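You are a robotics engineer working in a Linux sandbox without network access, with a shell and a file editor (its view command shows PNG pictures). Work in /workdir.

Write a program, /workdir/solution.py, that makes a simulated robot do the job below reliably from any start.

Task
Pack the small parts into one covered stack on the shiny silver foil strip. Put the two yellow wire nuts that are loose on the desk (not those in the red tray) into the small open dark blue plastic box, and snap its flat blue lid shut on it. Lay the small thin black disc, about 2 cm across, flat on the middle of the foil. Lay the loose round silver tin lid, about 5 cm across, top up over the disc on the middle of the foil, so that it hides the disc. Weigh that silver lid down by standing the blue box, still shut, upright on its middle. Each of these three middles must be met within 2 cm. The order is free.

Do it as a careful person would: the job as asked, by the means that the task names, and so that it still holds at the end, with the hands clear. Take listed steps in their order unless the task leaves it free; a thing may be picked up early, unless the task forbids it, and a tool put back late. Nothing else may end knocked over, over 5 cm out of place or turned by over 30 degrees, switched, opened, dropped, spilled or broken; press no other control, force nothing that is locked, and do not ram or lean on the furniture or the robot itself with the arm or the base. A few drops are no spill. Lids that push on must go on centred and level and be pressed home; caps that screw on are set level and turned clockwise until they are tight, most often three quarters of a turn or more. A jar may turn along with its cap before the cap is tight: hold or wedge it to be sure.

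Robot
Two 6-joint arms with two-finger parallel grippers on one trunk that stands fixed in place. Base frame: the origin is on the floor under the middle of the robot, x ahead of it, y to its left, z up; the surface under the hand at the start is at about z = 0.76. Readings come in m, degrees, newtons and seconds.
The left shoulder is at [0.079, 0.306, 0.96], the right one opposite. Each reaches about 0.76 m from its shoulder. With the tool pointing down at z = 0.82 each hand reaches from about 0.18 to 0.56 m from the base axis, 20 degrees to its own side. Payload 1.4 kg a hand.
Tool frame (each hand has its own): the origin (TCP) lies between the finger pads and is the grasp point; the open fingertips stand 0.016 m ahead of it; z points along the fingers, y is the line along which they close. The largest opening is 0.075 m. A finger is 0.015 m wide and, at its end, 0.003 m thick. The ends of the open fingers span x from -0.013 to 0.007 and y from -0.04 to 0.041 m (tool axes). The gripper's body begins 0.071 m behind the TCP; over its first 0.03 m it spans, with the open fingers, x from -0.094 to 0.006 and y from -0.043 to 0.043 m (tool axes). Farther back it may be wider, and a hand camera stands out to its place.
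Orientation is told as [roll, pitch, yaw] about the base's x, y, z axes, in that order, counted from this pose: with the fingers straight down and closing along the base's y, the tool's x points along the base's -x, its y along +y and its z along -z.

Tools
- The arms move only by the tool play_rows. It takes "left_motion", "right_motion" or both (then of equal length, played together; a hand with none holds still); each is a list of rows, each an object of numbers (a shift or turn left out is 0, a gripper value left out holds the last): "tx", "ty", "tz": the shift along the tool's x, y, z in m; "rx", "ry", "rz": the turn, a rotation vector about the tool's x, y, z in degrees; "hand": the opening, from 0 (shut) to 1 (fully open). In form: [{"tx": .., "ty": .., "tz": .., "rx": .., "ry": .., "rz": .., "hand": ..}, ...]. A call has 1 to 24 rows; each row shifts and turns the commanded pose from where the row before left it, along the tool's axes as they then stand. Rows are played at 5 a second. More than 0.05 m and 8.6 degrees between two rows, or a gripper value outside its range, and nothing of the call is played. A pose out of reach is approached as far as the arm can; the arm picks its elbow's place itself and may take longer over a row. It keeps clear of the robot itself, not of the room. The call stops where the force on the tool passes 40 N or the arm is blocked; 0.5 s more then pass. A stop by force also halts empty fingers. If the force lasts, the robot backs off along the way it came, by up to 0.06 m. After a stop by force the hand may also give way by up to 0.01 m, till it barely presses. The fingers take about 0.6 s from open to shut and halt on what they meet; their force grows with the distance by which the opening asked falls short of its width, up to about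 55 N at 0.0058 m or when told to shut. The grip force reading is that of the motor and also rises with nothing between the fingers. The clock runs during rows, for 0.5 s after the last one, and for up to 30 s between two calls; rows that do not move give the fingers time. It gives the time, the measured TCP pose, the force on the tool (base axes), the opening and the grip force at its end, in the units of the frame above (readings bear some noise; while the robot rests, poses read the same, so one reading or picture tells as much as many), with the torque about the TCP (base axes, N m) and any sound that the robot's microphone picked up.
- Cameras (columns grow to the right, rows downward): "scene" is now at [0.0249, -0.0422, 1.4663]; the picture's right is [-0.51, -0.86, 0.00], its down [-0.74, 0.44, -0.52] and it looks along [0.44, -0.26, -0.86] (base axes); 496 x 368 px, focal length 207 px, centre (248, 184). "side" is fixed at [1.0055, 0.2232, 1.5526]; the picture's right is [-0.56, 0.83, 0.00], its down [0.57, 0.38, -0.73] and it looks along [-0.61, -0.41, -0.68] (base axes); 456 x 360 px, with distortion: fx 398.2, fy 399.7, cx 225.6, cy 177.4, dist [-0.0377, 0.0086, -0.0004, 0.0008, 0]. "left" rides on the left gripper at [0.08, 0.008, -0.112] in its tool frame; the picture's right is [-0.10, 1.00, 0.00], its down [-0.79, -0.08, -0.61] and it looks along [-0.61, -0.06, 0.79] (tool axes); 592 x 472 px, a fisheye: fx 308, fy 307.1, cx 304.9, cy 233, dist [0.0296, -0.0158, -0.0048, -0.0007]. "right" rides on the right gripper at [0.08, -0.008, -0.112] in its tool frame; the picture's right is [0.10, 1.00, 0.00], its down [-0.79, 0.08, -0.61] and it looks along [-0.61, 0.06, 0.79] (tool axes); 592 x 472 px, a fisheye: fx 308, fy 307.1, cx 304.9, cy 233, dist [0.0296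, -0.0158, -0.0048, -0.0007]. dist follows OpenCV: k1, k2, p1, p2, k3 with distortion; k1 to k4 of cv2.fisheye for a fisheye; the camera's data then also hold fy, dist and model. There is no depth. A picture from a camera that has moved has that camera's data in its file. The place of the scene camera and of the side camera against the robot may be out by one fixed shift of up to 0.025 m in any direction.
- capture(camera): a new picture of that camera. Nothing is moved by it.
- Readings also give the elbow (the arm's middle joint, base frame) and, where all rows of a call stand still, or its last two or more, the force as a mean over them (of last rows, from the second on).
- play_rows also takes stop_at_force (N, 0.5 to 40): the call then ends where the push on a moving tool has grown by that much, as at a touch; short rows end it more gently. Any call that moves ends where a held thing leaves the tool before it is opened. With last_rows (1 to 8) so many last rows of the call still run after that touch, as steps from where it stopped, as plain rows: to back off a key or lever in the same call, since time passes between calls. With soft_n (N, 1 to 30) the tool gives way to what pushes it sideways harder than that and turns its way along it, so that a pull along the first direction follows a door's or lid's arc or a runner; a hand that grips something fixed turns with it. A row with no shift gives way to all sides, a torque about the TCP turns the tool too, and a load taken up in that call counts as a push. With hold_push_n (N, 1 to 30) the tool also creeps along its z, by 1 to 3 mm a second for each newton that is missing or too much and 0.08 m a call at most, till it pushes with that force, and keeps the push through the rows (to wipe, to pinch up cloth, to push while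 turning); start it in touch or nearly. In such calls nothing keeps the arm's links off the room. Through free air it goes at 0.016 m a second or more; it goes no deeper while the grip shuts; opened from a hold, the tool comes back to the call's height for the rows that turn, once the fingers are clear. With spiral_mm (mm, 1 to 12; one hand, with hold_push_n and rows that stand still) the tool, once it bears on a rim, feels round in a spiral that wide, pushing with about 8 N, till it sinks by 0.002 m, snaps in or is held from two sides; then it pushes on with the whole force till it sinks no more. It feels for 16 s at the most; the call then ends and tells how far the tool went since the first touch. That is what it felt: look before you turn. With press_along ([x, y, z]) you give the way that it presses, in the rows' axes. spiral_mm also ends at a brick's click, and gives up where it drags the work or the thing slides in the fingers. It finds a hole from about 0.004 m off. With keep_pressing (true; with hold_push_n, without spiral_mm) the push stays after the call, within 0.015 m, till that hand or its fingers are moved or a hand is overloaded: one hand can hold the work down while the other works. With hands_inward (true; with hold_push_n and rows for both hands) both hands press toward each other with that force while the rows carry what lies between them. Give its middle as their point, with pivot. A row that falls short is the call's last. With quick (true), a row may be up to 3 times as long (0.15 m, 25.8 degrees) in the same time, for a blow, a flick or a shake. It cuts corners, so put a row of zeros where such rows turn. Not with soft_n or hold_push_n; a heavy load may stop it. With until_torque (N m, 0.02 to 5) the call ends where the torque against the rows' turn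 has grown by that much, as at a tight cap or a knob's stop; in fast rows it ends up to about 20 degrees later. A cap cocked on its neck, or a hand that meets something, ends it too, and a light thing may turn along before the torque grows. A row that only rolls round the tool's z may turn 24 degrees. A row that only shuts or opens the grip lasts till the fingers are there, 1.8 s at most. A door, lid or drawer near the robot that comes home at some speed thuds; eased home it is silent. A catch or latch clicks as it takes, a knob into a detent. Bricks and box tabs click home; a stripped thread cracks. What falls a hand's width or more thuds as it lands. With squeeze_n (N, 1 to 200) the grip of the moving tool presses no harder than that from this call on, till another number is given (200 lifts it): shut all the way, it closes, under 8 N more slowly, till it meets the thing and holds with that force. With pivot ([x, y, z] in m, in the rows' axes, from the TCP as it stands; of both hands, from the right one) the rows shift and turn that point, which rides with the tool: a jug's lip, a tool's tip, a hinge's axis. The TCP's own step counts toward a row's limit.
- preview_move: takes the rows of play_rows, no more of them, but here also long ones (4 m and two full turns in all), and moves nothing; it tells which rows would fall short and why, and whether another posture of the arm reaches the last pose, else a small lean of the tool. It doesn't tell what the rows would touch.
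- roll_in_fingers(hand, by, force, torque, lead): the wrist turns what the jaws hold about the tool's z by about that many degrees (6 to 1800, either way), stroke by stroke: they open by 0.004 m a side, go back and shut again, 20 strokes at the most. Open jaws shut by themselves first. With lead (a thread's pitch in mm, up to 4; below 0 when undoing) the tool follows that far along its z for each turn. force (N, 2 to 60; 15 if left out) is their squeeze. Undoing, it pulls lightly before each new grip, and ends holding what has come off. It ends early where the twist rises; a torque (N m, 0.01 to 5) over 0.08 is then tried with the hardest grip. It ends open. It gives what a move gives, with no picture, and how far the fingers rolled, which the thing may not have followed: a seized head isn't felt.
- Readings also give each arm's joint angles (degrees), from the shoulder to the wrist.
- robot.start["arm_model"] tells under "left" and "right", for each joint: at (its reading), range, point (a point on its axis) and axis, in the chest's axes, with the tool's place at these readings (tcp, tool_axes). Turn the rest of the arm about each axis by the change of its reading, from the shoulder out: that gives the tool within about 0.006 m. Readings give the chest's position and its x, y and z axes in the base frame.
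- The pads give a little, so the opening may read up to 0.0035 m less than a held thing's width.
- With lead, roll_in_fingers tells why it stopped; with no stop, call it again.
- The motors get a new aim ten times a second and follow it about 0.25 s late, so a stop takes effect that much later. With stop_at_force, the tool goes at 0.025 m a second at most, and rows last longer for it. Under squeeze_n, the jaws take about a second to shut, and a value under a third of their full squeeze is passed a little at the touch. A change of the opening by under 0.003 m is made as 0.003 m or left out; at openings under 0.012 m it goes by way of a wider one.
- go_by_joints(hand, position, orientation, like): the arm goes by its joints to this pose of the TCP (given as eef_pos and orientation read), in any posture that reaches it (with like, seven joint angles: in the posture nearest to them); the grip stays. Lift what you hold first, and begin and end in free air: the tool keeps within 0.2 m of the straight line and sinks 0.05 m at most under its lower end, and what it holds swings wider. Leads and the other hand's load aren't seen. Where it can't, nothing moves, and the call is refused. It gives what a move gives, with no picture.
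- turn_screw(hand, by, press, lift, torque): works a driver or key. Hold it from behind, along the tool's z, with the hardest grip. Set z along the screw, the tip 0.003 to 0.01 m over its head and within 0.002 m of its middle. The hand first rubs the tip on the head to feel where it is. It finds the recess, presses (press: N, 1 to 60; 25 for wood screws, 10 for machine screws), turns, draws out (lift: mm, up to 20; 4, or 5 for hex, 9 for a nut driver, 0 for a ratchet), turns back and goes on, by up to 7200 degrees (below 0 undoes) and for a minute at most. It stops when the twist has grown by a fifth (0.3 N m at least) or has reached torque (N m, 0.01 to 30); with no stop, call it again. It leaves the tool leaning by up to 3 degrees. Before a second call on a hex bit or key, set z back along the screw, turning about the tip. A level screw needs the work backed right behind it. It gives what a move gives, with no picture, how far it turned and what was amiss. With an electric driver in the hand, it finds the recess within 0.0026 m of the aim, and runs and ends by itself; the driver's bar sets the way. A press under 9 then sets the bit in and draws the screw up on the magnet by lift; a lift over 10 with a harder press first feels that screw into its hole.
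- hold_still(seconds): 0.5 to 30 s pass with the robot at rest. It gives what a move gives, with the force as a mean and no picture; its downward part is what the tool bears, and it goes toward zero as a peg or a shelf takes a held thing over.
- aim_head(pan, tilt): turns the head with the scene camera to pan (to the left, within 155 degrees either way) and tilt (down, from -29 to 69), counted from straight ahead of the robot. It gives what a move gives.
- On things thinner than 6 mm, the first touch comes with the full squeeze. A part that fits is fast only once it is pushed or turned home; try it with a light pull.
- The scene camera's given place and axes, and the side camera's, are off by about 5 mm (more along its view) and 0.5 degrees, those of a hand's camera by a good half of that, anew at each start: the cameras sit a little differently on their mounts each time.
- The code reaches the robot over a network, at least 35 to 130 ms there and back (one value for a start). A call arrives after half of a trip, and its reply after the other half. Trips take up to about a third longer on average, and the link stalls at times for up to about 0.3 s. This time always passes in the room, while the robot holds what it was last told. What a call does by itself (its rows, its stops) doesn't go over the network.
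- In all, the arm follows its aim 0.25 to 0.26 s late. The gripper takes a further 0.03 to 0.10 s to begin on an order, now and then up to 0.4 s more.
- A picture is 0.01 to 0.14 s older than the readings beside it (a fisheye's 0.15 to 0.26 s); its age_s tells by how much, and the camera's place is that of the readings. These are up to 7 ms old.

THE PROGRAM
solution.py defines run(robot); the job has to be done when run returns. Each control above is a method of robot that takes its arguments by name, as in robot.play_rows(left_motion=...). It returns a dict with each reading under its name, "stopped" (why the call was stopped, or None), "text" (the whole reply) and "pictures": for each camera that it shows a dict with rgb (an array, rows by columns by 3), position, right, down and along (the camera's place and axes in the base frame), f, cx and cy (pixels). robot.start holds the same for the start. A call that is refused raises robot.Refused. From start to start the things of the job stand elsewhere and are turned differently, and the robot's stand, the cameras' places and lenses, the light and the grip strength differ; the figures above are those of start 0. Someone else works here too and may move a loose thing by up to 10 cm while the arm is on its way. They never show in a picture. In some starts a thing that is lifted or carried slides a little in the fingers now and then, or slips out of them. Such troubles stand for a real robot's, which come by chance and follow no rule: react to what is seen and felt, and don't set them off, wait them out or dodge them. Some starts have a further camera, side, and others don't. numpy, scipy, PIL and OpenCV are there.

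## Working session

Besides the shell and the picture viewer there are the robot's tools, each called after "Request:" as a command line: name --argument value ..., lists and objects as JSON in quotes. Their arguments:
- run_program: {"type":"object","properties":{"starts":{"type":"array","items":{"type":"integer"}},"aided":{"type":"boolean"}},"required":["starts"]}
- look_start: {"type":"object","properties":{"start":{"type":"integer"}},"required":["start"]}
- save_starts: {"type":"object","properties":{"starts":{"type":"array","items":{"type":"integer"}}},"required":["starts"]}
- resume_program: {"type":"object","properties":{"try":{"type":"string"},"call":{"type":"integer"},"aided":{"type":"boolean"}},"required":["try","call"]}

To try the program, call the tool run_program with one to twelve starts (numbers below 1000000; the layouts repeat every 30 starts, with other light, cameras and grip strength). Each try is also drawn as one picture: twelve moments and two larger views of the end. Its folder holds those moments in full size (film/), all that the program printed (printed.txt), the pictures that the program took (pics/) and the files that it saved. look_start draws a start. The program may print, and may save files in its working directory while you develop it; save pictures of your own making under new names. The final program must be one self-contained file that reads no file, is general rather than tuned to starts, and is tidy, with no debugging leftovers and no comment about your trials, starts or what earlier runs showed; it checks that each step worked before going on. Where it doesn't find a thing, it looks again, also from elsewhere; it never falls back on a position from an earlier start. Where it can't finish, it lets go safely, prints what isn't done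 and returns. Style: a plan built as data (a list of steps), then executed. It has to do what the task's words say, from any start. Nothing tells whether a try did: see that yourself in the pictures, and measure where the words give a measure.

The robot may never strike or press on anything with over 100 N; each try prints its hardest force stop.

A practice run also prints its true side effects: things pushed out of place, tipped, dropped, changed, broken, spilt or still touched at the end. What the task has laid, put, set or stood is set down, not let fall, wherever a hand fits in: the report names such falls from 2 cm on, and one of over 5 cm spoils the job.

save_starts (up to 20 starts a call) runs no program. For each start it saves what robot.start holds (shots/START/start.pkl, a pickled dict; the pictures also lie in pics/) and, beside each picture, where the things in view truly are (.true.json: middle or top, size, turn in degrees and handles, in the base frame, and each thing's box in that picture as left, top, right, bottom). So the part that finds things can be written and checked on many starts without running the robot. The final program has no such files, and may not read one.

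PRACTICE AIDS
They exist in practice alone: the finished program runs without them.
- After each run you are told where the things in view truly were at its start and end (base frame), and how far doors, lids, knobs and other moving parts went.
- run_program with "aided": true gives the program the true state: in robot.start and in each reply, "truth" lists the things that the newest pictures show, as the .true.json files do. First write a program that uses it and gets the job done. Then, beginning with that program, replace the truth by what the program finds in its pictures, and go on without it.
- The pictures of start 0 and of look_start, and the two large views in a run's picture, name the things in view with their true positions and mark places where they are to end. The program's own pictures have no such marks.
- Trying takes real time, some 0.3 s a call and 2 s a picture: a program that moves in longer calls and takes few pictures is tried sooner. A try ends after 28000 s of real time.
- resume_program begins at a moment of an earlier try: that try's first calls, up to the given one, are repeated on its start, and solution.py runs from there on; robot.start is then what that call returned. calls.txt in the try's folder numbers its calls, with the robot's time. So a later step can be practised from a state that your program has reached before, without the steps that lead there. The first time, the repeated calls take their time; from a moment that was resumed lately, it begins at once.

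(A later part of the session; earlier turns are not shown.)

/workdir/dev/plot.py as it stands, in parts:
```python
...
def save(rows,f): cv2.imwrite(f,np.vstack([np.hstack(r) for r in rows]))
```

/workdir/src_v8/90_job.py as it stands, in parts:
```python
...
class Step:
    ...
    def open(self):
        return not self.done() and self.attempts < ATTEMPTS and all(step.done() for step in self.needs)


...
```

View /tmp/s80.png

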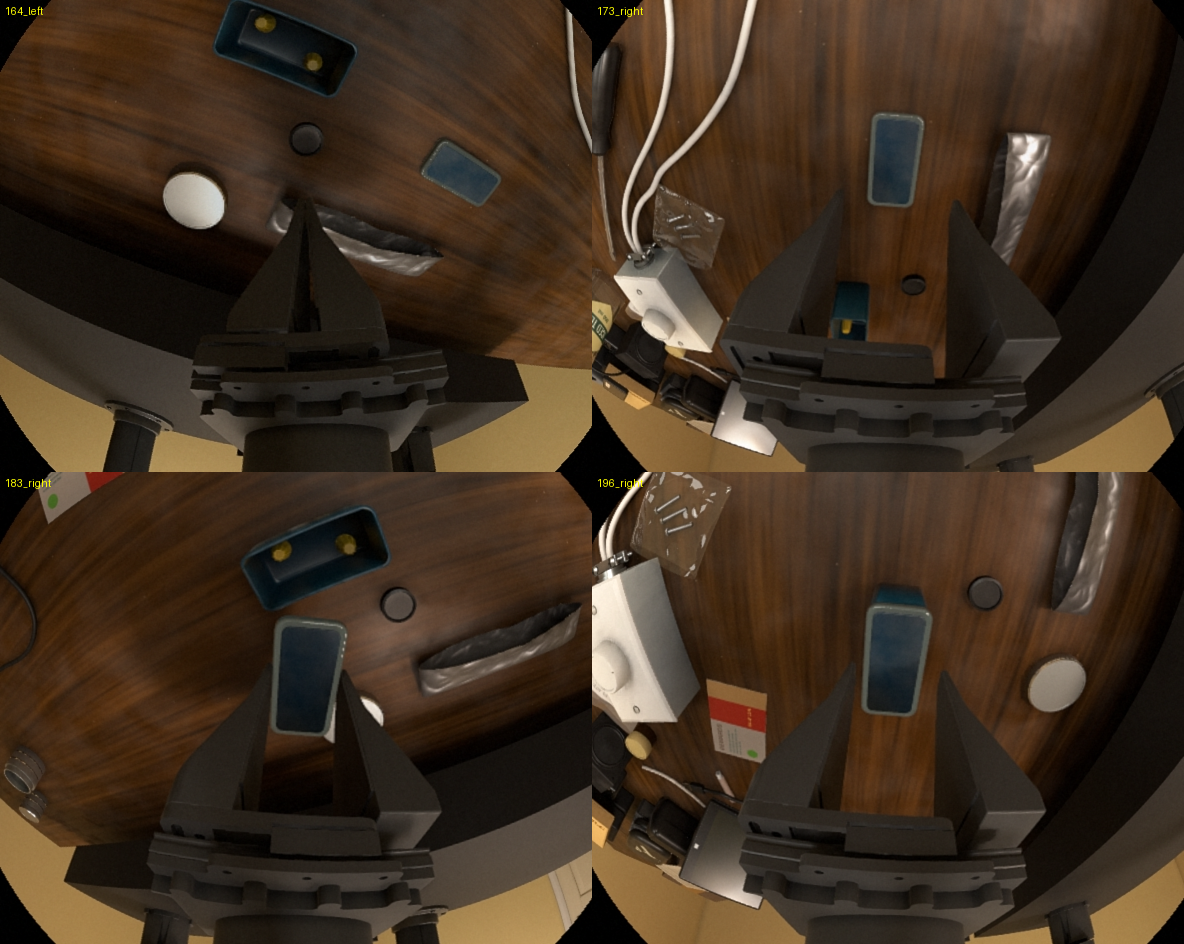

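Request:
run_program --starts '[85,86,87,88,89,90,91,92]'

```text
start 85: the program ran to its end; ended at 307 s after 227 calls; force stops 0; side effects: none; picture: runs/041_start85/film.png
truly, at the start (base frame, m): yellow wire nut middle [0.326, 0.087, 0.769], turned -168.0 degrees; blue pill box middle [0.361, -0.063, 0.781], turned -90.0 degrees; yellow wire nut middle [0.297, 0.113, 0.769], turned -122.0 degrees; lens cap middle [0.251, 0.101, 0.763], turned 106.0 degrees; antistatic bag middle [0.234, -0.14, 0.767], its own corners [[0.213, -0.066, 0.761], [0.217, -0.214, 0.76], [0.254, -0.212, 0.771], [0.25, -0.067, 0.774]], 100% lying open; wide screw tin lid middle [0.22, -0.01, 0.765], turned -90.0 degrees; blue pill box lid middle [0.32, -0.18, 0.763], turned -90.0 degrees; loyalty card middle [0.474, 0.064, 0.76], turned -101.0 degrees; screw bag middle [0.495, -0.111, 0.765], its own corners [[0.448, -0.125, 0.765], [0.509, -0.158, 0.764], [0.54, -0.099, 0.765], [0.481, -0.067, 0.766]], 100% lying open; wide screw tin middle [0.359, 0.323, 0.779], turned -178.0 degrees; mounting screw middle [0.493, -0.103, 0.763], turned 6.0 degrees; mounting screw middle [0.502, -0.122, 0.762], turned 18.0 degrees; plastic vial middle [0.513, 0.158, 0.764], turned -86.0 degrees; black patch cable middle [0.433, 0.291, 0.763]; desk display middle [0.516, 0.245, 0.81], turned -34.0 degrees; white dimmer knob middle [0.542, -0.024, 0.814], turned to -0.0 degrees (shut 0.0, open 300.0)
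truly, at the end (base frame, m): yellow wire nut middle [0.222, -0.15, 0.783], turned 87.0 degrees; blue pill box middle [0.235, -0.137, 0.791], turned -134.0 degrees; yellow wire nut middle [0.239, -0.144, 0.779], turned 140.0 degrees; lens cap middle [0.233, -0.137, 0.764], turned 94.0 degrees; antistatic bag middle [0.237, -0.139, 0.762], its own corners [[0.214, -0.066, 0.765], [0.217, -0.213, 0.765], [0.256, -0.212, 0.767], [0.253, -0.066, 0.765]], 100% lying open; wide screw tin lid middle [0.235, -0.138, 0.765], turned -118.0 degrees; narrow screw tin lid middle [0.25, 0.45, 0.793], turned -90.0 degrees; narrow screw tin middle [0.25, 0.45, 0.777], turned -90.0 degrees; wide screw tin middle [0.359, 0.323, 0.779], turned -178.0 degrees; extension cord middle [0.47, -0.403, 0.764]; black patch cable middle [0.433, 0.291, 0.763]; patch cable plug middle [0.441, 0.525, 0.763], turned 165.0 degrees; blue pill box lid middle [0.235, -0.137, 0.815], turned -133.0 degrees; extension cord middle [0.51, -0.266, 0.766]; desk display middle [0.516, 0.245, 0.81], turned -34.0 degrees; extension cord socket middle [0.542, -0.494, 0.772], turned 20.0 degrees
truly, parts that move: white dimmer knob turns from 0 (shut) to 300 (open) degrees: -0 at the start, -0 to -0 on the way, -0 at the end; clamp strap slides from 2 (shut) to 0 (open) mm: 0.1 at the start, 0.1 to 0.1 on the way, 0.1 at the end; second plate screw turns from 1080 (shut) to 0 (open) degrees: 1080 at the start, 1080 to 1080 on the way, 1080 at the end; near clamp screw turns from 720 (shut) to 0 (open) degrees: 0 at the start, 0 to 0 on the way, 0 at the end; first plate screw turns from 1080 (shut) to 0 (open) degrees: 1080 at the start, 1080 to 1080 on the way, 1080 at the end

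start 86: the program ran to its end; ended at 335 s after 233 calls; force stops 0; side effects: none; picture: runs/041_start86/film.png
truly, at the start (base frame, m): yellow wire nut middle [0.384, 0.064, 0.769], turned 133.0 degrees; blue pill box middle [0.371, -0.049, 0.781], turned -90.0 degrees; yellow wire nut middle [0.382, 0.016, 0.769], turned 29.0 degrees; lens cap middle [0.31, 0.14, 0.763], turned 104.0 degrees; antistatic bag middle [0.234, -0.14, 0.767], its own corners [[0.213, -0.066, 0.761], [0.217, -0.214, 0.76], [0.254, -0.212, 0.771], [0.25, -0.067, 0.774]], 100% lying open; wide screw tin lid middle [0.22, -0.01, 0.765], turned -90.0 degrees; blue pill box lid middle [0.32, -0.18, 0.763], turned -90.0 degrees; black patch cable middle [0.433, 0.291, 0.763]; loyalty card middle [0.474, 0.064, 0.76], turned -101.0 degrees; desk display middle [0.516, 0.245, 0.81], turned -34.0 degrees; plastic vial middle [0.513, 0.159, 0.764], turned -86.0 degrees; screw bag middle [0.495, -0.111, 0.765], its own corners [[0.448, -0.125, 0.765], [0.509, -0.158, 0.764], [0.54, -0.099, 0.765], [0.481, -0.067, 0.766]], 100% lying open; patch cable plug middle [0.561, 0.171, 0.763], turned 86.0 degrees; white dimmer knob middle [0.542, -0.024, 0.814], turned to -0.0 degrees (shut 0.0, open 300.0); white dimmer middle [0.542, -0.024, 0.793], turned -82.0 degrees; wide screw tin middle [0.357, 0.421, 0.779], turned -145.0 degrees
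truly, at the end (base frame, m): yellow wire nut middle [0.244, -0.127, 0.783], turned 43.0 degrees; blue pill box middle [0.234, -0.138, 0.791], turned -135.0 degrees; yellow wire nut middle [0.222, -0.148, 0.783], turned 16.0 degrees; lens cap middle [0.236, -0.137, 0.764], turned 136.0 degrees; antistatic bag middle [0.235, -0.139, 0.762], its own corners [[0.212, -0.066, 0.765], [0.216, -0.213, 0.764], [0.254, -0.212, 0.767], [0.252, -0.066, 0.766]], 100% lying open; wide screw tin lid middle [0.234, -0.139, 0.765], turned -117.0 degrees; narrow screw tin lid middle [0.25, 0.45, 0.793], turned -90.0 degrees; narrow screw tin middle [0.25, 0.45, 0.777], turned -90.0 degrees; wide screw tin middle [0.357, 0.421, 0.779], turned -145.0 degrees; black patch cable middle [0.433, 0.291, 0.763]; patch cable plug middle [0.441, 0.525, 0.763], turned 165.0 degrees; extension cord middle [0.47, -0.403, 0.764]; blue pill box lid middle [0.234, -0.138, 0.815], turned -133.0 degrees; desk display middle [0.516, 0.245, 0.81], turned -34.0 degrees; extension cord middle [0.51, -0.266, 0.766]; extension cord socket middle [0.542, -0.493, 0.772], turned 20.0 degrees
truly, parts that move: white dimmer knob turns from 0 (shut) to 300 (open) degrees: -0 at the start, -0 to -0 on the way, -0 at the end; clamp strap slides from 2 (shut) to 0 (open) mm: 0.1 at the start, 0.1 to 0.1 on the way, 0.1 at the end; second plate screw turns from 1080 (shut) to 0 (open) degrees: 1080 at the start, 1080 to 1080 on the way, 1080 at the end; near clamp screw turns from 720 (shut) to 0 (open) degrees: 0 at the start, 0 to 0 on the way, 0 at the end; first plate screw turns from 1080 (shut) to 0 (open) degrees: 1080 at the start, 1080 to 1080 on the way, 1080 at the end

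start 87: the program ran to its end; ended at 313 s after 227 calls; force stops 0; side effects: none; picture: runs/041_start87/film.png
truly, at the start (base frame, m): yellow wire nut middle [0.282, 0.003, 0.769], turned 145.0 degrees; blue pill box middle [0.36, -0.1, 0.781], turned -90.0 degrees; yellow wire nut middle [0.37, 0.056, 0.769], turned -102.0 degrees; lens cap middle [0.28, -0.093, 0.763], turned -163.0 degrees; antistatic bag middle [0.234, -0.19, 0.767], its own corners [[0.213, -0.116, 0.761], [0.217, -0.264, 0.76], [0.254, -0.262, 0.771], [0.25, -0.117, 0.774]], 100% lying open; wide screw tin lid middle [0.22, -0.06, 0.765], turned -90.0 degrees; blue pill box lid middle [0.32, -0.23, 0.763], turned -90.0 degrees; screw bag middle [0.495, -0.161, 0.765], its own corners [[0.448, -0.175, 0.765], [0.509, -0.208, 0.764], [0.54, -0.149, 0.765], [0.481, -0.117, 0.766]], 100% lying open; mounting screw middle [0.497, -0.163, 0.763], turned 13.0 degrees; mounting screw middle [0.502, -0.172, 0.762], turned 18.0 degrees; white dimmer knob middle [0.542, -0.074, 0.814], turned to -0.0 degrees (shut 0.0, open 300.0); loyalty card middle [0.474, 0.014, 0.76], turned -101.0 degrees; white dimmer middle [0.542, -0.074, 0.793], turned -82.0 degrees; clamp strap middle [0.552, -0.141, 0.785], slid to 0.0001 (shut 0.002, open 0.0); wide screw tin middle [0.275, 0.301, 0.779], turned 124.0 degrees; white metal box middle [0.543, -0.082, 0.78], turned -82.0 degrees
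truly, at the end (base frame, m): yellow wire nut middle [0.244, -0.177, 0.783], turned 118.0 degrees; blue pill box middle [0.234, -0.185, 0.791], turned -148.0 degrees; yellow wire nut middle [0.227, -0.19, 0.779], turned -47.0 degrees; lens cap middle [0.233, -0.187, 0.764], turned 140.0 degrees; antistatic bag middle [0.235, -0.189, 0.762], its own corners [[0.211, -0.116, 0.765], [0.217, -0.263, 0.765], [0.256, -0.261, 0.767], [0.25, -0.115, 0.765]], 100% lying open; wide screw tin lid middle [0.234, -0.186, 0.765], turned -132.0 degrees; narrow screw tin lid middle [0.25, 0.4, 0.793], turned -90.0 degrees; narrow screw tin middle [0.25, 0.4, 0.777], turned -90.0 degrees; wide screw tin middle [0.275, 0.301, 0.779], turned 124.0 degrees; blue pill box lid middle [0.234, -0.185, 0.815], turned -148.0 degrees; patch cable plug middle [0.441, 0.475, 0.763], turned 165.0 degrees; extension cord middle [0.47, -0.453, 0.764]; black patch cable middle [0.433, 0.241, 0.763]; extension cord middle [0.51, -0.316, 0.766]; extension cord socket middle [0.542, -0.544, 0.772], turned 20.0 degrees; long screwdriver middle [0.574, -0.22, 0.771], turned 67.0 degrees
truly, parts that move: white dimmer knob turns from 0 (shut) to 300 (open) degrees: -0 at the start, -0 to -0 on the way, -0 at the end; clamp strap slides from 2 (shut) to 0 (open) mm: 0.1 at the start, 0.1 to 0.1 on the way, 0.1 at the end; first plate screw turns from 1080 (shut) to 0 (open) degrees: 1080 at the start, 1080 to 1080 on the way, 1080 at the end; second plate screw turns from 1080 (shut) to 0 (open) degrees: 1080 at the start, 1080 to 1080 on the way, 1080 at the end; near clamp screw turns from 720 (shut) to 0 (open) degrees: 0 at the start, 0 to 0 on the way, 0 at the end

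start 88: the program ran to its end; ended at 307 s after 219 calls; force stops 0; side effects: none; picture: runs/041_start88/film.png
truly, at the start (base frame, m): yellow wire nut middle [0.325, 0.177, 0.769], turned -15.0 degrees; blue pill box middle [0.312, -0.053, 0.781], turned -90.0 degrees; yellow wire nut middle [0.296, 0.069, 0.769], turned -111.0 degrees; lens cap middle [0.269, 0.006, 0.763], turned -1.0 degrees; antistatic bag middle [0.234, -0.14, 0.767], its own corners [[0.213, -0.066, 0.761], [0.217, -0.214, 0.76], [0.254, -0.212, 0.771], [0.25, -0.067, 0.774]], 100% lying open; wide screw tin lid middle [0.22, -0.01, 0.765], turned -90.0 degrees; blue pill box lid middle [0.32, -0.18, 0.763], turned -90.0 degrees; loyalty card middle [0.474, 0.064, 0.76], turned -101.0 degrees; screw bag middle [0.495, -0.111, 0.765], its own corners [[0.448, -0.125, 0.765], [0.509, -0.158, 0.764], [0.54, -0.099, 0.765], [0.481, -0.067, 0.766]], 100% lying open; black patch cable middle [0.433, 0.291, 0.763]; plastic vial middle [0.513, 0.158, 0.764], turned -86.0 degrees; wide screw tin middle [0.317, 0.364, 0.779], turned -56.0 degrees; desk display middle [0.516, 0.245, 0.81], turned -34.0 degrees; white dimmer knob middle [0.542, -0.024, 0.814], turned to -0.0 degrees (shut 0.0, open 300.0); clamp strap middle [0.552, -0.091, 0.785], slid to 0.0001 (shut 0.002, open 0.0); extension cord middle [0.51, -0.266, 0.766]
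truly, at the end (base frame, m): yellow wire nut middle [0.235, -0.14, 0.779], turned 85.0 degrees; blue pill box middle [0.235, -0.138, 0.791], turned -133.0 degrees; yellow wire nut middle [0.244, -0.126, 0.783], turned 157.0 degrees; lens cap middle [0.239, -0.133, 0.764], turned -60.0 degrees; antistatic bag middle [0.237, -0.139, 0.762], its own corners [[0.213, -0.066, 0.764], [0.218, -0.213, 0.765], [0.257, -0.212, 0.766], [0.252, -0.065, 0.765]], 100% lying open; wide screw tin lid middle [0.234, -0.138, 0.765], turned -119.0 degrees; narrow screw tin lid middle [0.25, 0.45, 0.793], turned -90.0 degrees; narrow screw tin middle [0.25, 0.45, 0.777], turned -90.0 degrees; wide screw tin middle [0.317, 0.364, 0.779], turned -56.0 degrees; extension cord middle [0.47, -0.403, 0.764]; black patch cable middle [0.433, 0.291, 0.763]; patch cable plug middle [0.441, 0.525, 0.763], turned 165.0 degrees; blue pill box lid middle [0.235, -0.138, 0.815], turned -133.0 degrees; extension cord middle [0.51, -0.266, 0.766]; extension cord socket middle [0.542, -0.494, 0.772], turned 20.0 degrees; desk display middle [0.516, 0.245, 0.81], turned -34.0 degrees
truly, parts that move: white dimmer knob turns from 0 (shut) to 300 (open) degrees: -0 at the start, -0 to -0 on the way, -0 at the end; clamp strap slides from 2 (shut) to 0 (open) mm: 0.1 at the start, 0.1 to 0.1 on the way, 0.1 at the end; near clamp screw turns from 720 (shut) to 0 (open) degrees: 0 at the start, 0 to 0 on the way, 0 at the end; second plate screw turns from 1080 (shut) to 0 (open) degrees: 1080 at the start, 1080 to 1080 on the way, 1080 at the end; first plate screw turns from 1080 (shut) to 0 (open) degrees: 1080 at the start, 1080 to 1080 on the way, 1080 at the end

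start 89: the program ran to its end; ended at 327 s after 231 calls; force stops 0; side effects: none; picture: runs/041_start89/film.png
truly, at the start (base frame, m): yellow wire nut middle [0.571, 0.047, 0.769], turned -92.0 degrees; blue pill box middle [0.31, -0.078, 0.781], turned -135.0 degrees; yellow wire nut middle [0.452, 0.011, 0.769], turned -127.0 degrees; lens cap middle [0.323, -0.158, 0.763], turned -40.0 degrees; antistatic bag middle [0.208, -0.123, 0.767], its own corners [[0.245, -0.056, 0.761], [0.144, -0.163, 0.76], [0.171, -0.188, 0.771], [0.271, -0.083, 0.774]], 100% lying open; wide screw tin lid middle [0.29, -0.021, 0.765], turned -135.0 degrees; blue pill box lid middle [0.24, -0.212, 0.763], turned -135.0 degrees; screw bag middle [0.413, -0.287, 0.765], its own corners [[0.37, -0.264, 0.765], [0.389, -0.33, 0.764], [0.453, -0.31, 0.765], [0.434, -0.246, 0.766]], 100% lying open; white dimmer knob middle [0.508, -0.259, 0.814], turned to -0.0 degrees (shut 0.0, open 300.0); white dimmer middle [0.508, -0.259, 0.793], turned -127.0 degrees; extension cord middle [0.314, -0.408, 0.766]; long screwdriver middle [0.428, -0.385, 0.771], turned 22.0 degrees; white metal box middle [0.503, -0.265, 0.78], turned -127.0 degrees; wire stripper middle [0.421, -0.422, 0.765], turned 23.0 degrees; loyalty card middle [0.522, -0.148, 0.76], turned -146.0 degrees; wire stripper handle middle [0.408, -0.449, 0.765], turned to 0.0 degrees (shut 0.0, open 18.0)
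truly, at the end (base frame, m): yellow wire nut middle [0.2, -0.121, 0.783], turned 126.0 degrees; blue pill box middle [0.21, -0.119, 0.791], turned -161.0 degrees; yellow wire nut middle [0.218, -0.115, 0.783], turned -152.0 degrees; lens cap middle [0.209, -0.121, 0.764], turned -99.0 degrees; antistatic bag middle [0.211, -0.123, 0.762], its own corners [[0.245, -0.054, 0.766], [0.146, -0.162, 0.764], [0.175, -0.189, 0.767], [0.273, -0.081, 0.766]], 100% lying open; wide screw tin lid middle [0.209, -0.121, 0.765], turned 89.0 degrees; extension cord middle [0.314, -0.408, 0.766]; long screwdriver middle [0.428, -0.385, 0.771], turned 22.0 degrees; extension cord middle [0.189, -0.476, 0.764]; wire stripper middle [0.421, -0.422, 0.765], turned 23.0 degrees; wire stripper handle middle [0.408, -0.449, 0.765], turned to 0.0 degrees (shut 0.0, open 18.0); spinner wheel middle [0.408, -0.501, 0.767], turned to -0.0 degrees (shut 0.0, open 360.0); fidget spinner middle [0.408, -0.501, 0.767], turned -31.0 degrees; mounting screw middle [0.41, -0.299, 0.762], turned -27.0 degrees; screw bag middle [0.413, -0.287, 0.765], its own corners [[0.37, -0.264, 0.765], [0.389, -0.33, 0.764], [0.453, -0.31, 0.765], [0.434, -0.246, 0.766]], 100% lying open; mounting screw middle [0.413, -0.29, 0.763], turned -32.0 degrees
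truly, parts that move: white dimmer knob turns from 0 (shut) to 300 (open) degrees: -0 at the start, -0 to -0 on the way, -0 at the end; wire stripper handle turns from 0 (shut) to 18 (open) degrees: 0 at the start, 0 to 0 on the way, 0 at the end; spinner wheel turns from 0 (shut) to 360 (open) degrees: -0 at the start, -0 to -0 on the way, -0 at the end; clamp strap slides from 2 (shut) to 0 (open) mm: 0.1 at the start, 0.1 to 0.1 on the way, 0.1 at the end; second plate screw turns from 1080 (shut) to 0 (open) degrees: 1080 at the start, 1080 to 1080 on the way, 1080 at the end; first plate screw turns from 1080 (shut) to 0 (open) degrees: 1080 at the start, 1080 to 1080 on the way, 1080 at the end; near clamp screw turns from 720 (shut) to 0 (open) degrees: 0 at the start, 0 to 0 on the way, 0 at the end; far clamp screw turns from 720 (shut) to 0 (open) degrees: 0 at the start, 0 to 0 on the way, 0 at the end

start 90: the program ran to its end; ended at 367 s after 245 calls; force stops 0; side effects: none; picture: runs/041_start90/film.png
truly, at the start (base frame, m): yellow wire nut middle [0.392, 0.072, 0.769], turned -41.0 degrees; blue pill box middle [0.376, -0.158, 0.781], turned -135.0 degrees; yellow wire nut middle [0.291, -0.127, 0.769], turned -74.0 degrees; lens cap middle [0.326, -0.078, 0.763], turned -115.0 degrees; antistatic bag middle [0.208, -0.123, 0.767], its own corners [[0.245, -0.056, 0.761], [0.144, -0.163, 0.76], [0.171, -0.188, 0.771], [0.271, -0.083, 0.774]], 100% lying open; wide screw tin lid middle [0.29, -0.021, 0.765], turned -135.0 degrees; blue pill box lid middle [0.24, -0.212, 0.763], turned -135.0 degrees; screw bag middle [0.413, -0.287, 0.765], its own corners [[0.37, -0.264, 0.765], [0.389, -0.33, 0.764], [0.453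, -0.31, 0.765], [0.434, -0.246, 0.766]], 100% lying open; mounting screw middle [0.41, -0.299, 0.762], turned -27.0 degrees; clamp strap middle [0.467, -0.313, 0.785], slid to 0.0001 (shut 0.002, open 0.0); white dimmer knob middle [0.508, -0.259, 0.814], turned to -0.0 degrees (shut 0.0, open 300.0); extension cord middle [0.314, -0.408, 0.766]; long screwdriver middle [0.428, -0.385, 0.771], turned 22.0 degrees; white dimmer middle [0.508, -0.259, 0.793], turned -127.0 degrees; white metal box middle [0.503, -0.265, 0.78], turned -127.0 degrees; wire stripper middle [0.421, -0.422, 0.765], turned 23.0 degrees
truly, at the end (base frame, m): yellow wire nut middle [0.215, -0.123, 0.779], turned -75.0 degrees; blue pill box middle [0.208, -0.123, 0.791], turned -164.0 degrees; yellow wire nut middle [0.195, -0.127, 0.783], turned 168.0 degrees; lens cap middle [0.211, -0.123, 0.764], turned -54.0 degrees; antistatic bag middle [0.209, -0.123, 0.762], its own corners [[0.245, -0.055, 0.767], [0.143, -0.16, 0.764], [0.171, -0.187, 0.766], [0.273, -0.083, 0.767]], 100% lying open; wide screw tin lid middle [0.208, -0.122, 0.765], turned -135.0 degrees; extension cord middle [0.314, -0.408, 0.766]; long screwdriver middle [0.428, -0.385, 0.771], turned 22.0 degrees; extension cord middle [0.189, -0.476, 0.764]; wire stripper middle [0.421, -0.422, 0.765], turned 23.0 degrees; wire stripper handle middle [0.408, -0.449, 0.765], turned to 0.0 degrees (shut 0.0, open 18.0); spinner wheel middle [0.408, -0.501, 0.767], turned to -0.0 degrees (shut 0.0, open 360.0); fidget spinner middle [0.408, -0.501, 0.767], turned -31.0 degrees; screw bag middle [0.413, -0.287, 0.765], its own corners [[0.37, -0.264, 0.765], [0.389, -0.33, 0.764], [0.453, -0.31, 0.765], [0.434, -0.246, 0.766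]], 100% lying open; blue wire spool middle [0.407, -0.551, 0.78], turned -135.0 degrees; cord label card middle [0.361, -0.564, 0.76], its own corners [[0.361, -0.515, 0.76], [0.312, -0.558, 0.76], [0.36, -0.614, 0.76], [0.41, -0.57, 0.76]], 100% lying open
truly, parts that move: clamp strap slides from 2 (shut) to 0 (open) mm: 0.1 at the start, 0.1 to 0.1 on the way, 0.1 at the end; white dimmer knob turns from 0 (shut) to 300 (open) degrees: -0 at the start, -0 to -0 on the way, -0 at the end; wire stripper handle turns from 0 (shut) to 18 (open) degrees: 0 at the start, 0 to 0 on the way, 0 at the end; spinner wheel turns from 0 (shut) to 360 (open) degrees: -0 at the start, -0 to -0 on the way, -0 at the end; second plate screw turns from 1080 (shut) to 0 (open) degrees: 1080 at the start, 1080 to 1080 on the way, 1080 at the end; first plate screw turns from 1080 (shut) to 0 (open) degrees: 1080 at the start, 1080 to 1080 on the way, 1080 at the end; near clamp screw turns from 720 (shut) to 0 (open) degrees: 0 at the start, 0 to 0 on the way, 0 at the end; far clamp screw turns from 720 (shut) to 0 (open) degrees: 0 at the start, 0 to 0 on the way, 0 at the end
Setback: the second wire nut is not where it was

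start 91: the program ran to its end; ended at 302 s after 221 calls; force stops 0; side effects: none; picture: runs/041_start91/film.png
truly, at the start (base frame, m): yellow wire nut middle [0.301, 0.32, 0.769], turned -107.0 degrees; blue pill box middle [0.305, 0.06, 0.781], turned -90.0 degrees; yellow wire nut middle [0.345, 0.009, 0.769], turned 29.0 degrees; lens cap middle [0.192, 0.218, 0.763], turned 81.0 degrees; antistatic bag middle [0.234, -0.04, 0.767], its own corners [[0.213, 0.034, 0.761], [0.217, -0.114, 0.76], [0.254, -0.112, 0.771], [0.25, 0.033, 0.774]], 100% lying open; wide screw tin lid middle [0.22, 0.09, 0.765], turned -90.0 degrees; blue pill box lid middle [0.32, -0.08, 0.763], turned -90.0 degrees; black patch cable middle [0.433, 0.391, 0.763]; screw bag middle [0.495, -0.011, 0.765], its own corners [[0.448, -0.025, 0.765], [0.509, -0.058, 0.764], [0.54, 0.001, 0.765], [0.481, 0.033, 0.766]], 100% lying open; desk display middle [0.516, 0.345, 0.81], turned -34.0 degrees; loyalty card middle [0.474, 0.164, 0.76], turned -101.0 degrees; plastic vial middle [0.513, 0.258, 0.764], turned -86.0 degrees; narrow screw tin lid middle [0.25, 0.55, 0.793], turned -90.0 degrees; white dimmer knob middle [0.542, 0.076, 0.814], turned to -0.0 degrees (shut 0.0, open 300.0); white dimmer middle [0.542, 0.076, 0.793], turned -82.0 degrees; clamp strap middle [0.552, 0.009, 0.785], slid to 0.0001 (shut 0.002, open 0.0)
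truly, at the end (base frame, m): blue pill box middle [0.236, -0.042, 0.791], turned -59.0 degrees; yellow wire nut middle [0.243, -0.053, 0.783], turned 12.0 degrees; lens cap middle [0.235, -0.04, 0.764], turned 69.0 degrees; antistatic bag middle [0.236, -0.039, 0.762], its own corners [[0.212, 0.035, 0.766], [0.216, -0.112, 0.764], [0.255, -0.111, 0.766], [0.252, 0.035, 0.766]], 100% lying open; wide screw tin lid middle [0.235, -0.039, 0.765], turned -88.0 degrees; narrow screw tin lid middle [0.25, 0.55, 0.793], turned -90.0 degrees; narrow screw tin middle [0.25, 0.55, 0.777], turned -90.0 degrees; black patch cable middle [0.433, 0.391, 0.763]; wide screw tin middle [0.162, 0.568, 0.779], turned -92.0 degrees; extension cord middle [0.47, -0.303, 0.764]; desk display middle [0.516, 0.345, 0.81], turned -34.0 degrees; string light bundle middle [0.496, -0.562, 0.782], turned -78.0 degrees; extension cord socket middle [0.542, -0.394, 0.772], turned 20.0 degrees; patch cable plug middle [0.442, 0.625, 0.763], turned 165.0 degrees; plastic vial middle [0.513, 0.258, 0.764], turned -86.0 degrees; loyalty card middle [0.474, 0.164, 0.76], turned -101.0 degrees
truly, parts that move: white dimmer knob turns from 0 (shut) to 300 (open) degrees: -0 at the start, -0 to -0 on the way, -0 at the end; clamp strap slides from 2 (shut) to 0 (open) mm: 0.1 at the start, 0.1 to 0.1 on the way, 0.1 at the end; near clamp screw turns from 720 (shut) to 0 (open) degrees: 0 at the start, 0 to 0 on the way, 0 at the end; first plate screw turns from 1080 (shut) to 0 (open) degrees: 1080 at the start, 1080 to 1080 on the way, 1080 at the end; second plate screw turns from 1080 (shut) to 0 (open) degrees: 1080 at the start, 1080 to 1080 on the way, 1080 at the end; far clamp screw turns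 from 720 (shut) to 0 (open) degrees: 0 at the start, 0 to 0 on the way, 0 at the end

start 92: the program ran to its end; ended at 311 s after 225 calls; force stops 0; side effects: none; picture: runs/041_start92/film.png
truly, at the start (base frame, m): yellow wire nut middle [0.378, 0.223, 0.769], turned 170.0 degrees; blue pill box middle [0.328, -0.029, 0.781], turned -90.0 degrees; yellow wire nut middle [0.308, 0.09, 0.769], turned -121.0 degrees; lens cap middle [0.253, 0.14, 0.763], turned -17.0 degrees; antistatic bag middle [0.234, -0.14, 0.767], its own corners [[0.213, -0.066, 0.761], [0.217, -0.214, 0.76], [0.254, -0.212, 0.771], [0.25, -0.067, 0.774]], 100% lying open; wide screw tin lid middle [0.22, -0.01, 0.765], turned -90.0 degrees; blue pill box lid middle [0.32, -0.18, 0.763], turned -90.0 degrees; black patch cable middle [0.433, 0.291, 0.763]; loyalty card middle [0.474, 0.064, 0.76], turned -101.0 degrees; desk display middle [0.516, 0.245, 0.81], turned -34.0 degrees; plastic vial middle [0.513, 0.159, 0.764], turned -86.0 degrees; screw bag middle [0.495, -0.111, 0.765], its own corners [[0.448, -0.125, 0.765], [0.509, -0.158, 0.764], [0.54, -0.099, 0.765], [0.481, -0.067, 0.766]], 100% lying open; white dimmer knob middle [0.542, -0.024, 0.814], turned to -0.0 degrees (shut 0.0, open 300.0); white dimmer middle [0.542, -0.024, 0.793], turned -82.0 degrees; patch cable plug middle [0.561, 0.171, 0.763], turned 86.0 degrees; clamp strap middle [0.552, -0.091, 0.785], slid to 0.0001 (shut 0.002, open 0.0)
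truly, at the end (base frame, m): yellow wire nut middle [0.248, -0.133, 0.783], turned 48.0 degrees; blue pill box middle [0.236, -0.143, 0.791], turned -135.0 degrees; yellow wire nut middle [0.224, -0.156, 0.783], turned 147.0 degrees; lens cap middle [0.232, -0.145, 0.764], turned 6.0 degrees; antistatic bag middle [0.236, -0.14, 0.762], its own corners [[0.213, -0.067, 0.765], [0.217, -0.214, 0.763], [0.256, -0.213, 0.766], [0.252, -0.067, 0.765]], 100% lying open; wide screw tin lid middle [0.234, -0.139, 0.765], turned -119.0 degrees; narrow screw tin lid middle [0.25, 0.45, 0.793], turned -90.0 degrees; narrow screw tin middle [0.25, 0.45, 0.777], turned -90.0 degrees; wide screw tin middle [0.353, 0.463, 0.779], turned -48.0 degrees; extension cord middle [0.47, -0.403, 0.764]; black patch cable middle [0.433, 0.291, 0.763]; patch cable plug middle [0.441, 0.525, 0.763], turned 165.0 degrees; blue pill box lid middle [0.236, -0.143, 0.815], turned -135.0 degrees; extension cord middle [0.51, -0.266, 0.766]; desk display middle [0.516, 0.245, 0.81], turned -34.0 degrees; extension cord socket middle [0.542, -0.493, 0.772], turned 20.0 degrees
truly, parts that move: white dimmer knob turns from 0 (shut) to 300 (open) degrees: -0 at the start, -0 to -0 on the way, -0 at the end; clamp strap slides from 2 (shut) to 0 (open) mm: 0.1 at the start, 0.1 to 0.1 on the way, 0.1 at the end; second plate screw turns from 1080 (shut) to 0 (open) degrees: 1080 at the start, 1080 to 1080 on the way, 1080 at the end; near clamp screw turns from 720 (shut) to 0 (open) degrees: 0 at the start, 0 to 0 on the way, 0 at the end; first plate screw turns from 1080 (shut) to 0 (open) degrees: 1080 at the start, 1080 to 1080 on the way, 1080 at the end
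```

```bash
cd /workdir && for s in 89 90 91; do ls runs/041_start$s/pics/*.png | sed 's#.*/##;s#.png##' | tail -22 | tr '\n' ' '; echo; done; grep -n -i -E "click|snap" runs/041_start89/calls.txt | head -3; sed -n 150,156p runs/041_start89/calls.txt | cut -c1-250
```

```text
072_left 075_left 079_left 083_left 093_left 105_left 120_left 131_right 141_right 154_right 161_right 170_right 185_right 190_right 199_right 210_right 218_right 228_right 239_right 246_right 254_right 263_right 
095_right 104_right 117_right 124_right 129_right 133_right 136_right 145_right 154_right 167_right 173_right 182_right 198_right 207_left 219_left 230_left 239_right 247_right 257_right 263_right 272_right 280_right 
072_left 075_left 079_left 083_left 091_left 101_left 113_left 120_left 130_left 144_left 150_left 160_left 174_left 181_left 190_left 201_left 207_left 216_left 227_left 233_left 242_left 251_left 
150 215.8 s play_rows
151 216.7 s play_rows
152 218.1 s play_rows
153 219.5 s play_rows
154 220.8 s play_rows
155 221.8 s play_rows
156 223.0 s play_rows
```

```bash
cd /workdir && python3 - <<'E'
from PIL import Image, ImageDraw
sets={89:['185_right','190_right','263_right'],90:['198_right','207_left','280_right'],91:['144_left','160_left','251_left']}
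sets={89:['154_right','190_right','263_right'],90:['167_right','198_right','280_right'],91:['144_left','174_left','251_left']}
W,H=592,472
im=Image.new('RGB',(W*3,H*3))
for r,(s,names) in enumerate(sets.items()):
  for i,n in enumerate(names):
    p=Image.open(f'runs/041_start{s}/pics/{n}.png').convert('RGB')
    ImageDraw.Draw(p).text((5,5),f'{s} {n}',fill=(255,255,0))
    im.paste(p,(i*W,r*H))
im.save('/tmp/s89.png')
E
```

```text
(no output)
```

View /tmp/s89.png

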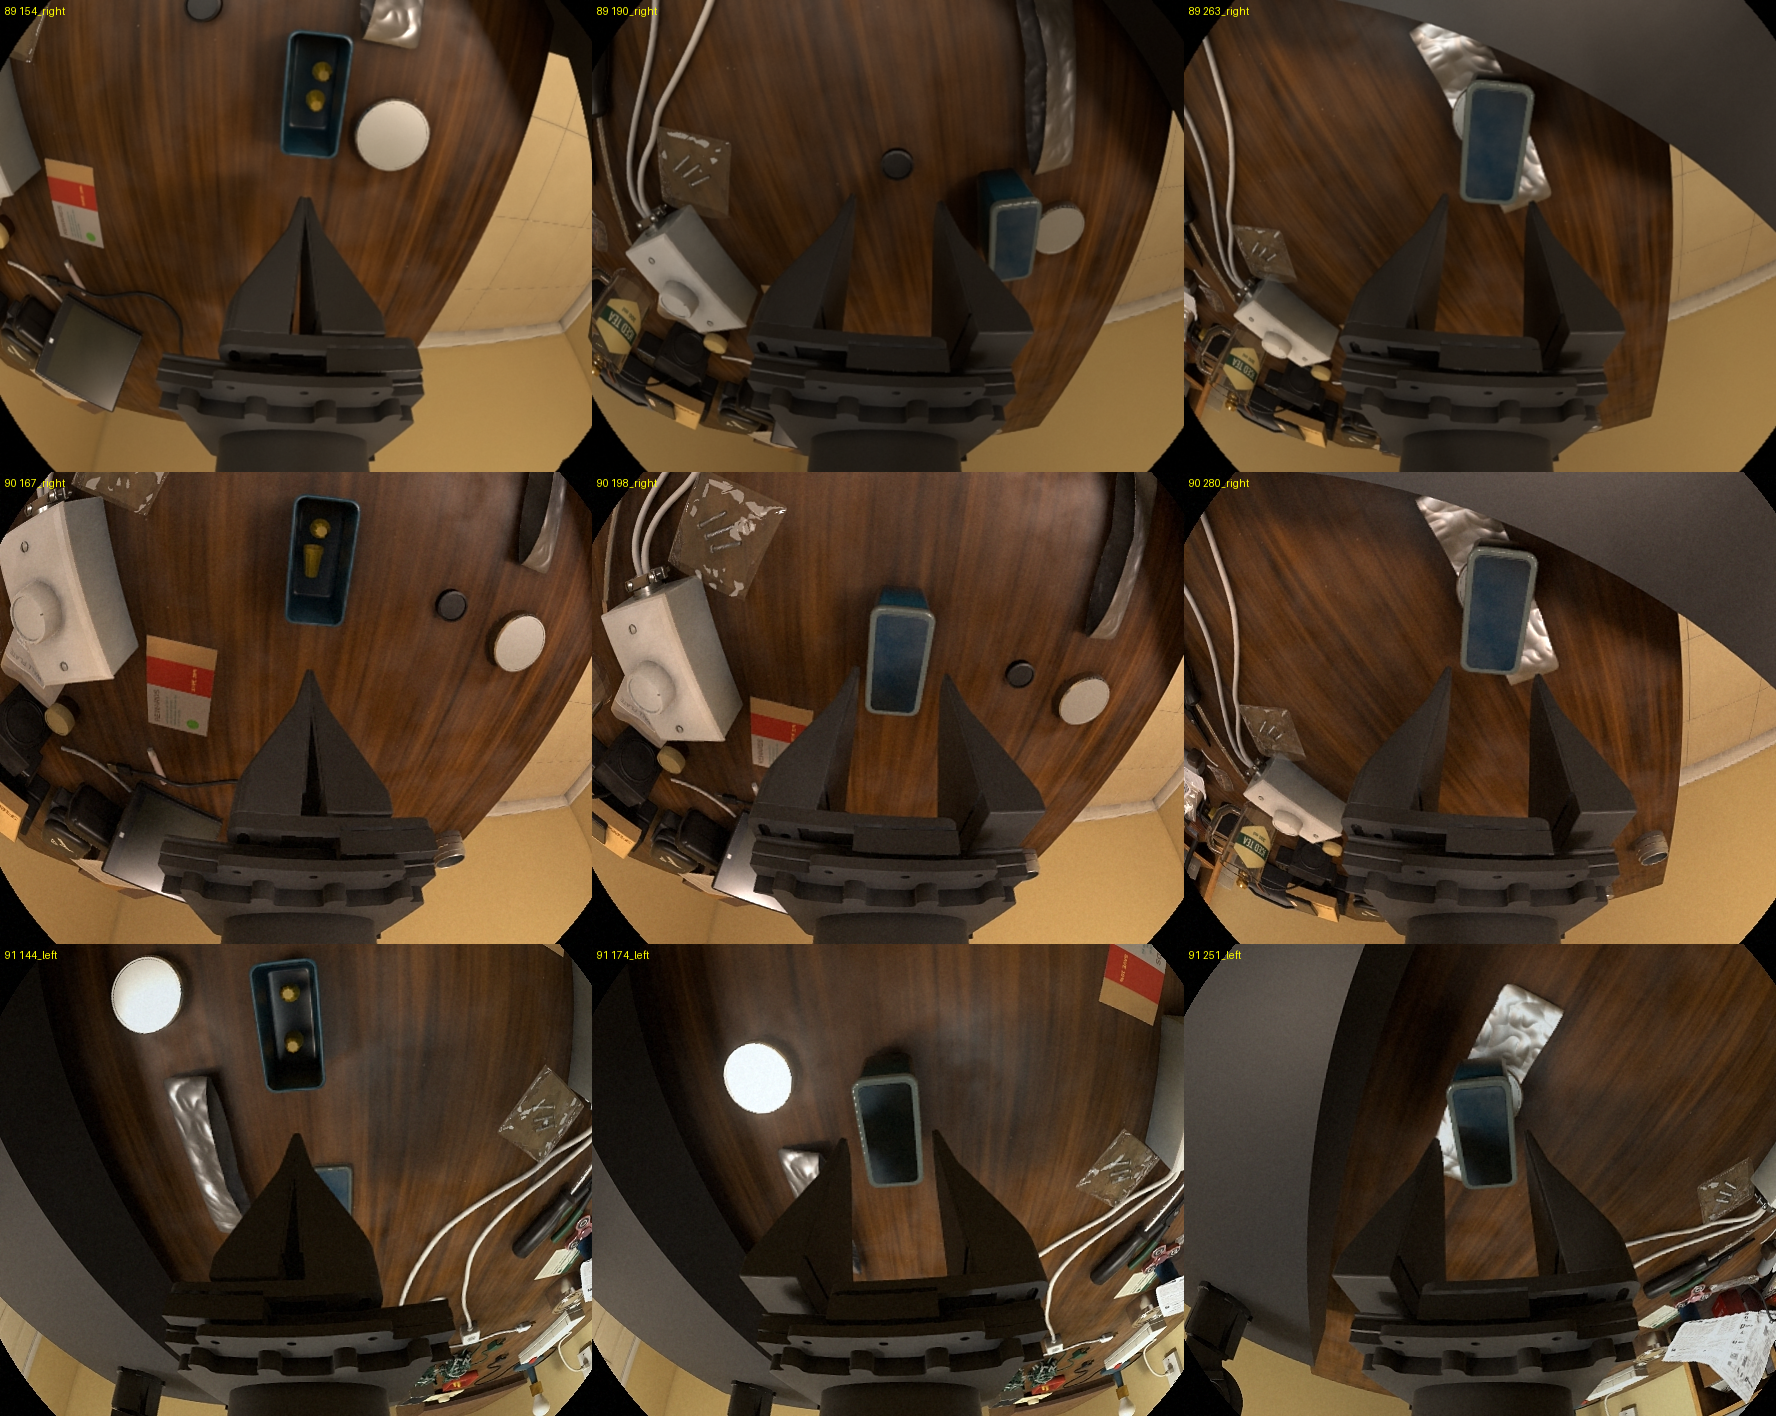

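```bash
cd /workdir && grep -n -i -E "click|snap" solution.py; python3 - <<'E'
from PIL import Image
ims=[Image.open(f'runs/041_start{s}/film.png').convert('RGB').crop((0,600,1280,1000)) for s in (89,90,91)]
im=Image.new('RGB',(1280,1200))
for i,p in enumerate(ims): im.paste(p,(0,400*i))
im.save('/tmp/ends.png')
E
```

```text
1620:class SnapOn(OnTop):
1621:    """Press a lid onto its box until it snaps."""
1633:            raise Setback(f"the {hold.thing.name} did not snap shut")
1649:        snapped = False
1652:            snapped = "snap" in str(arm.reply.get("heard"))
1653:            if snapped:
1656:        return snapped
1750:    ("blue lid", SnapOn, "blue box", []),
```

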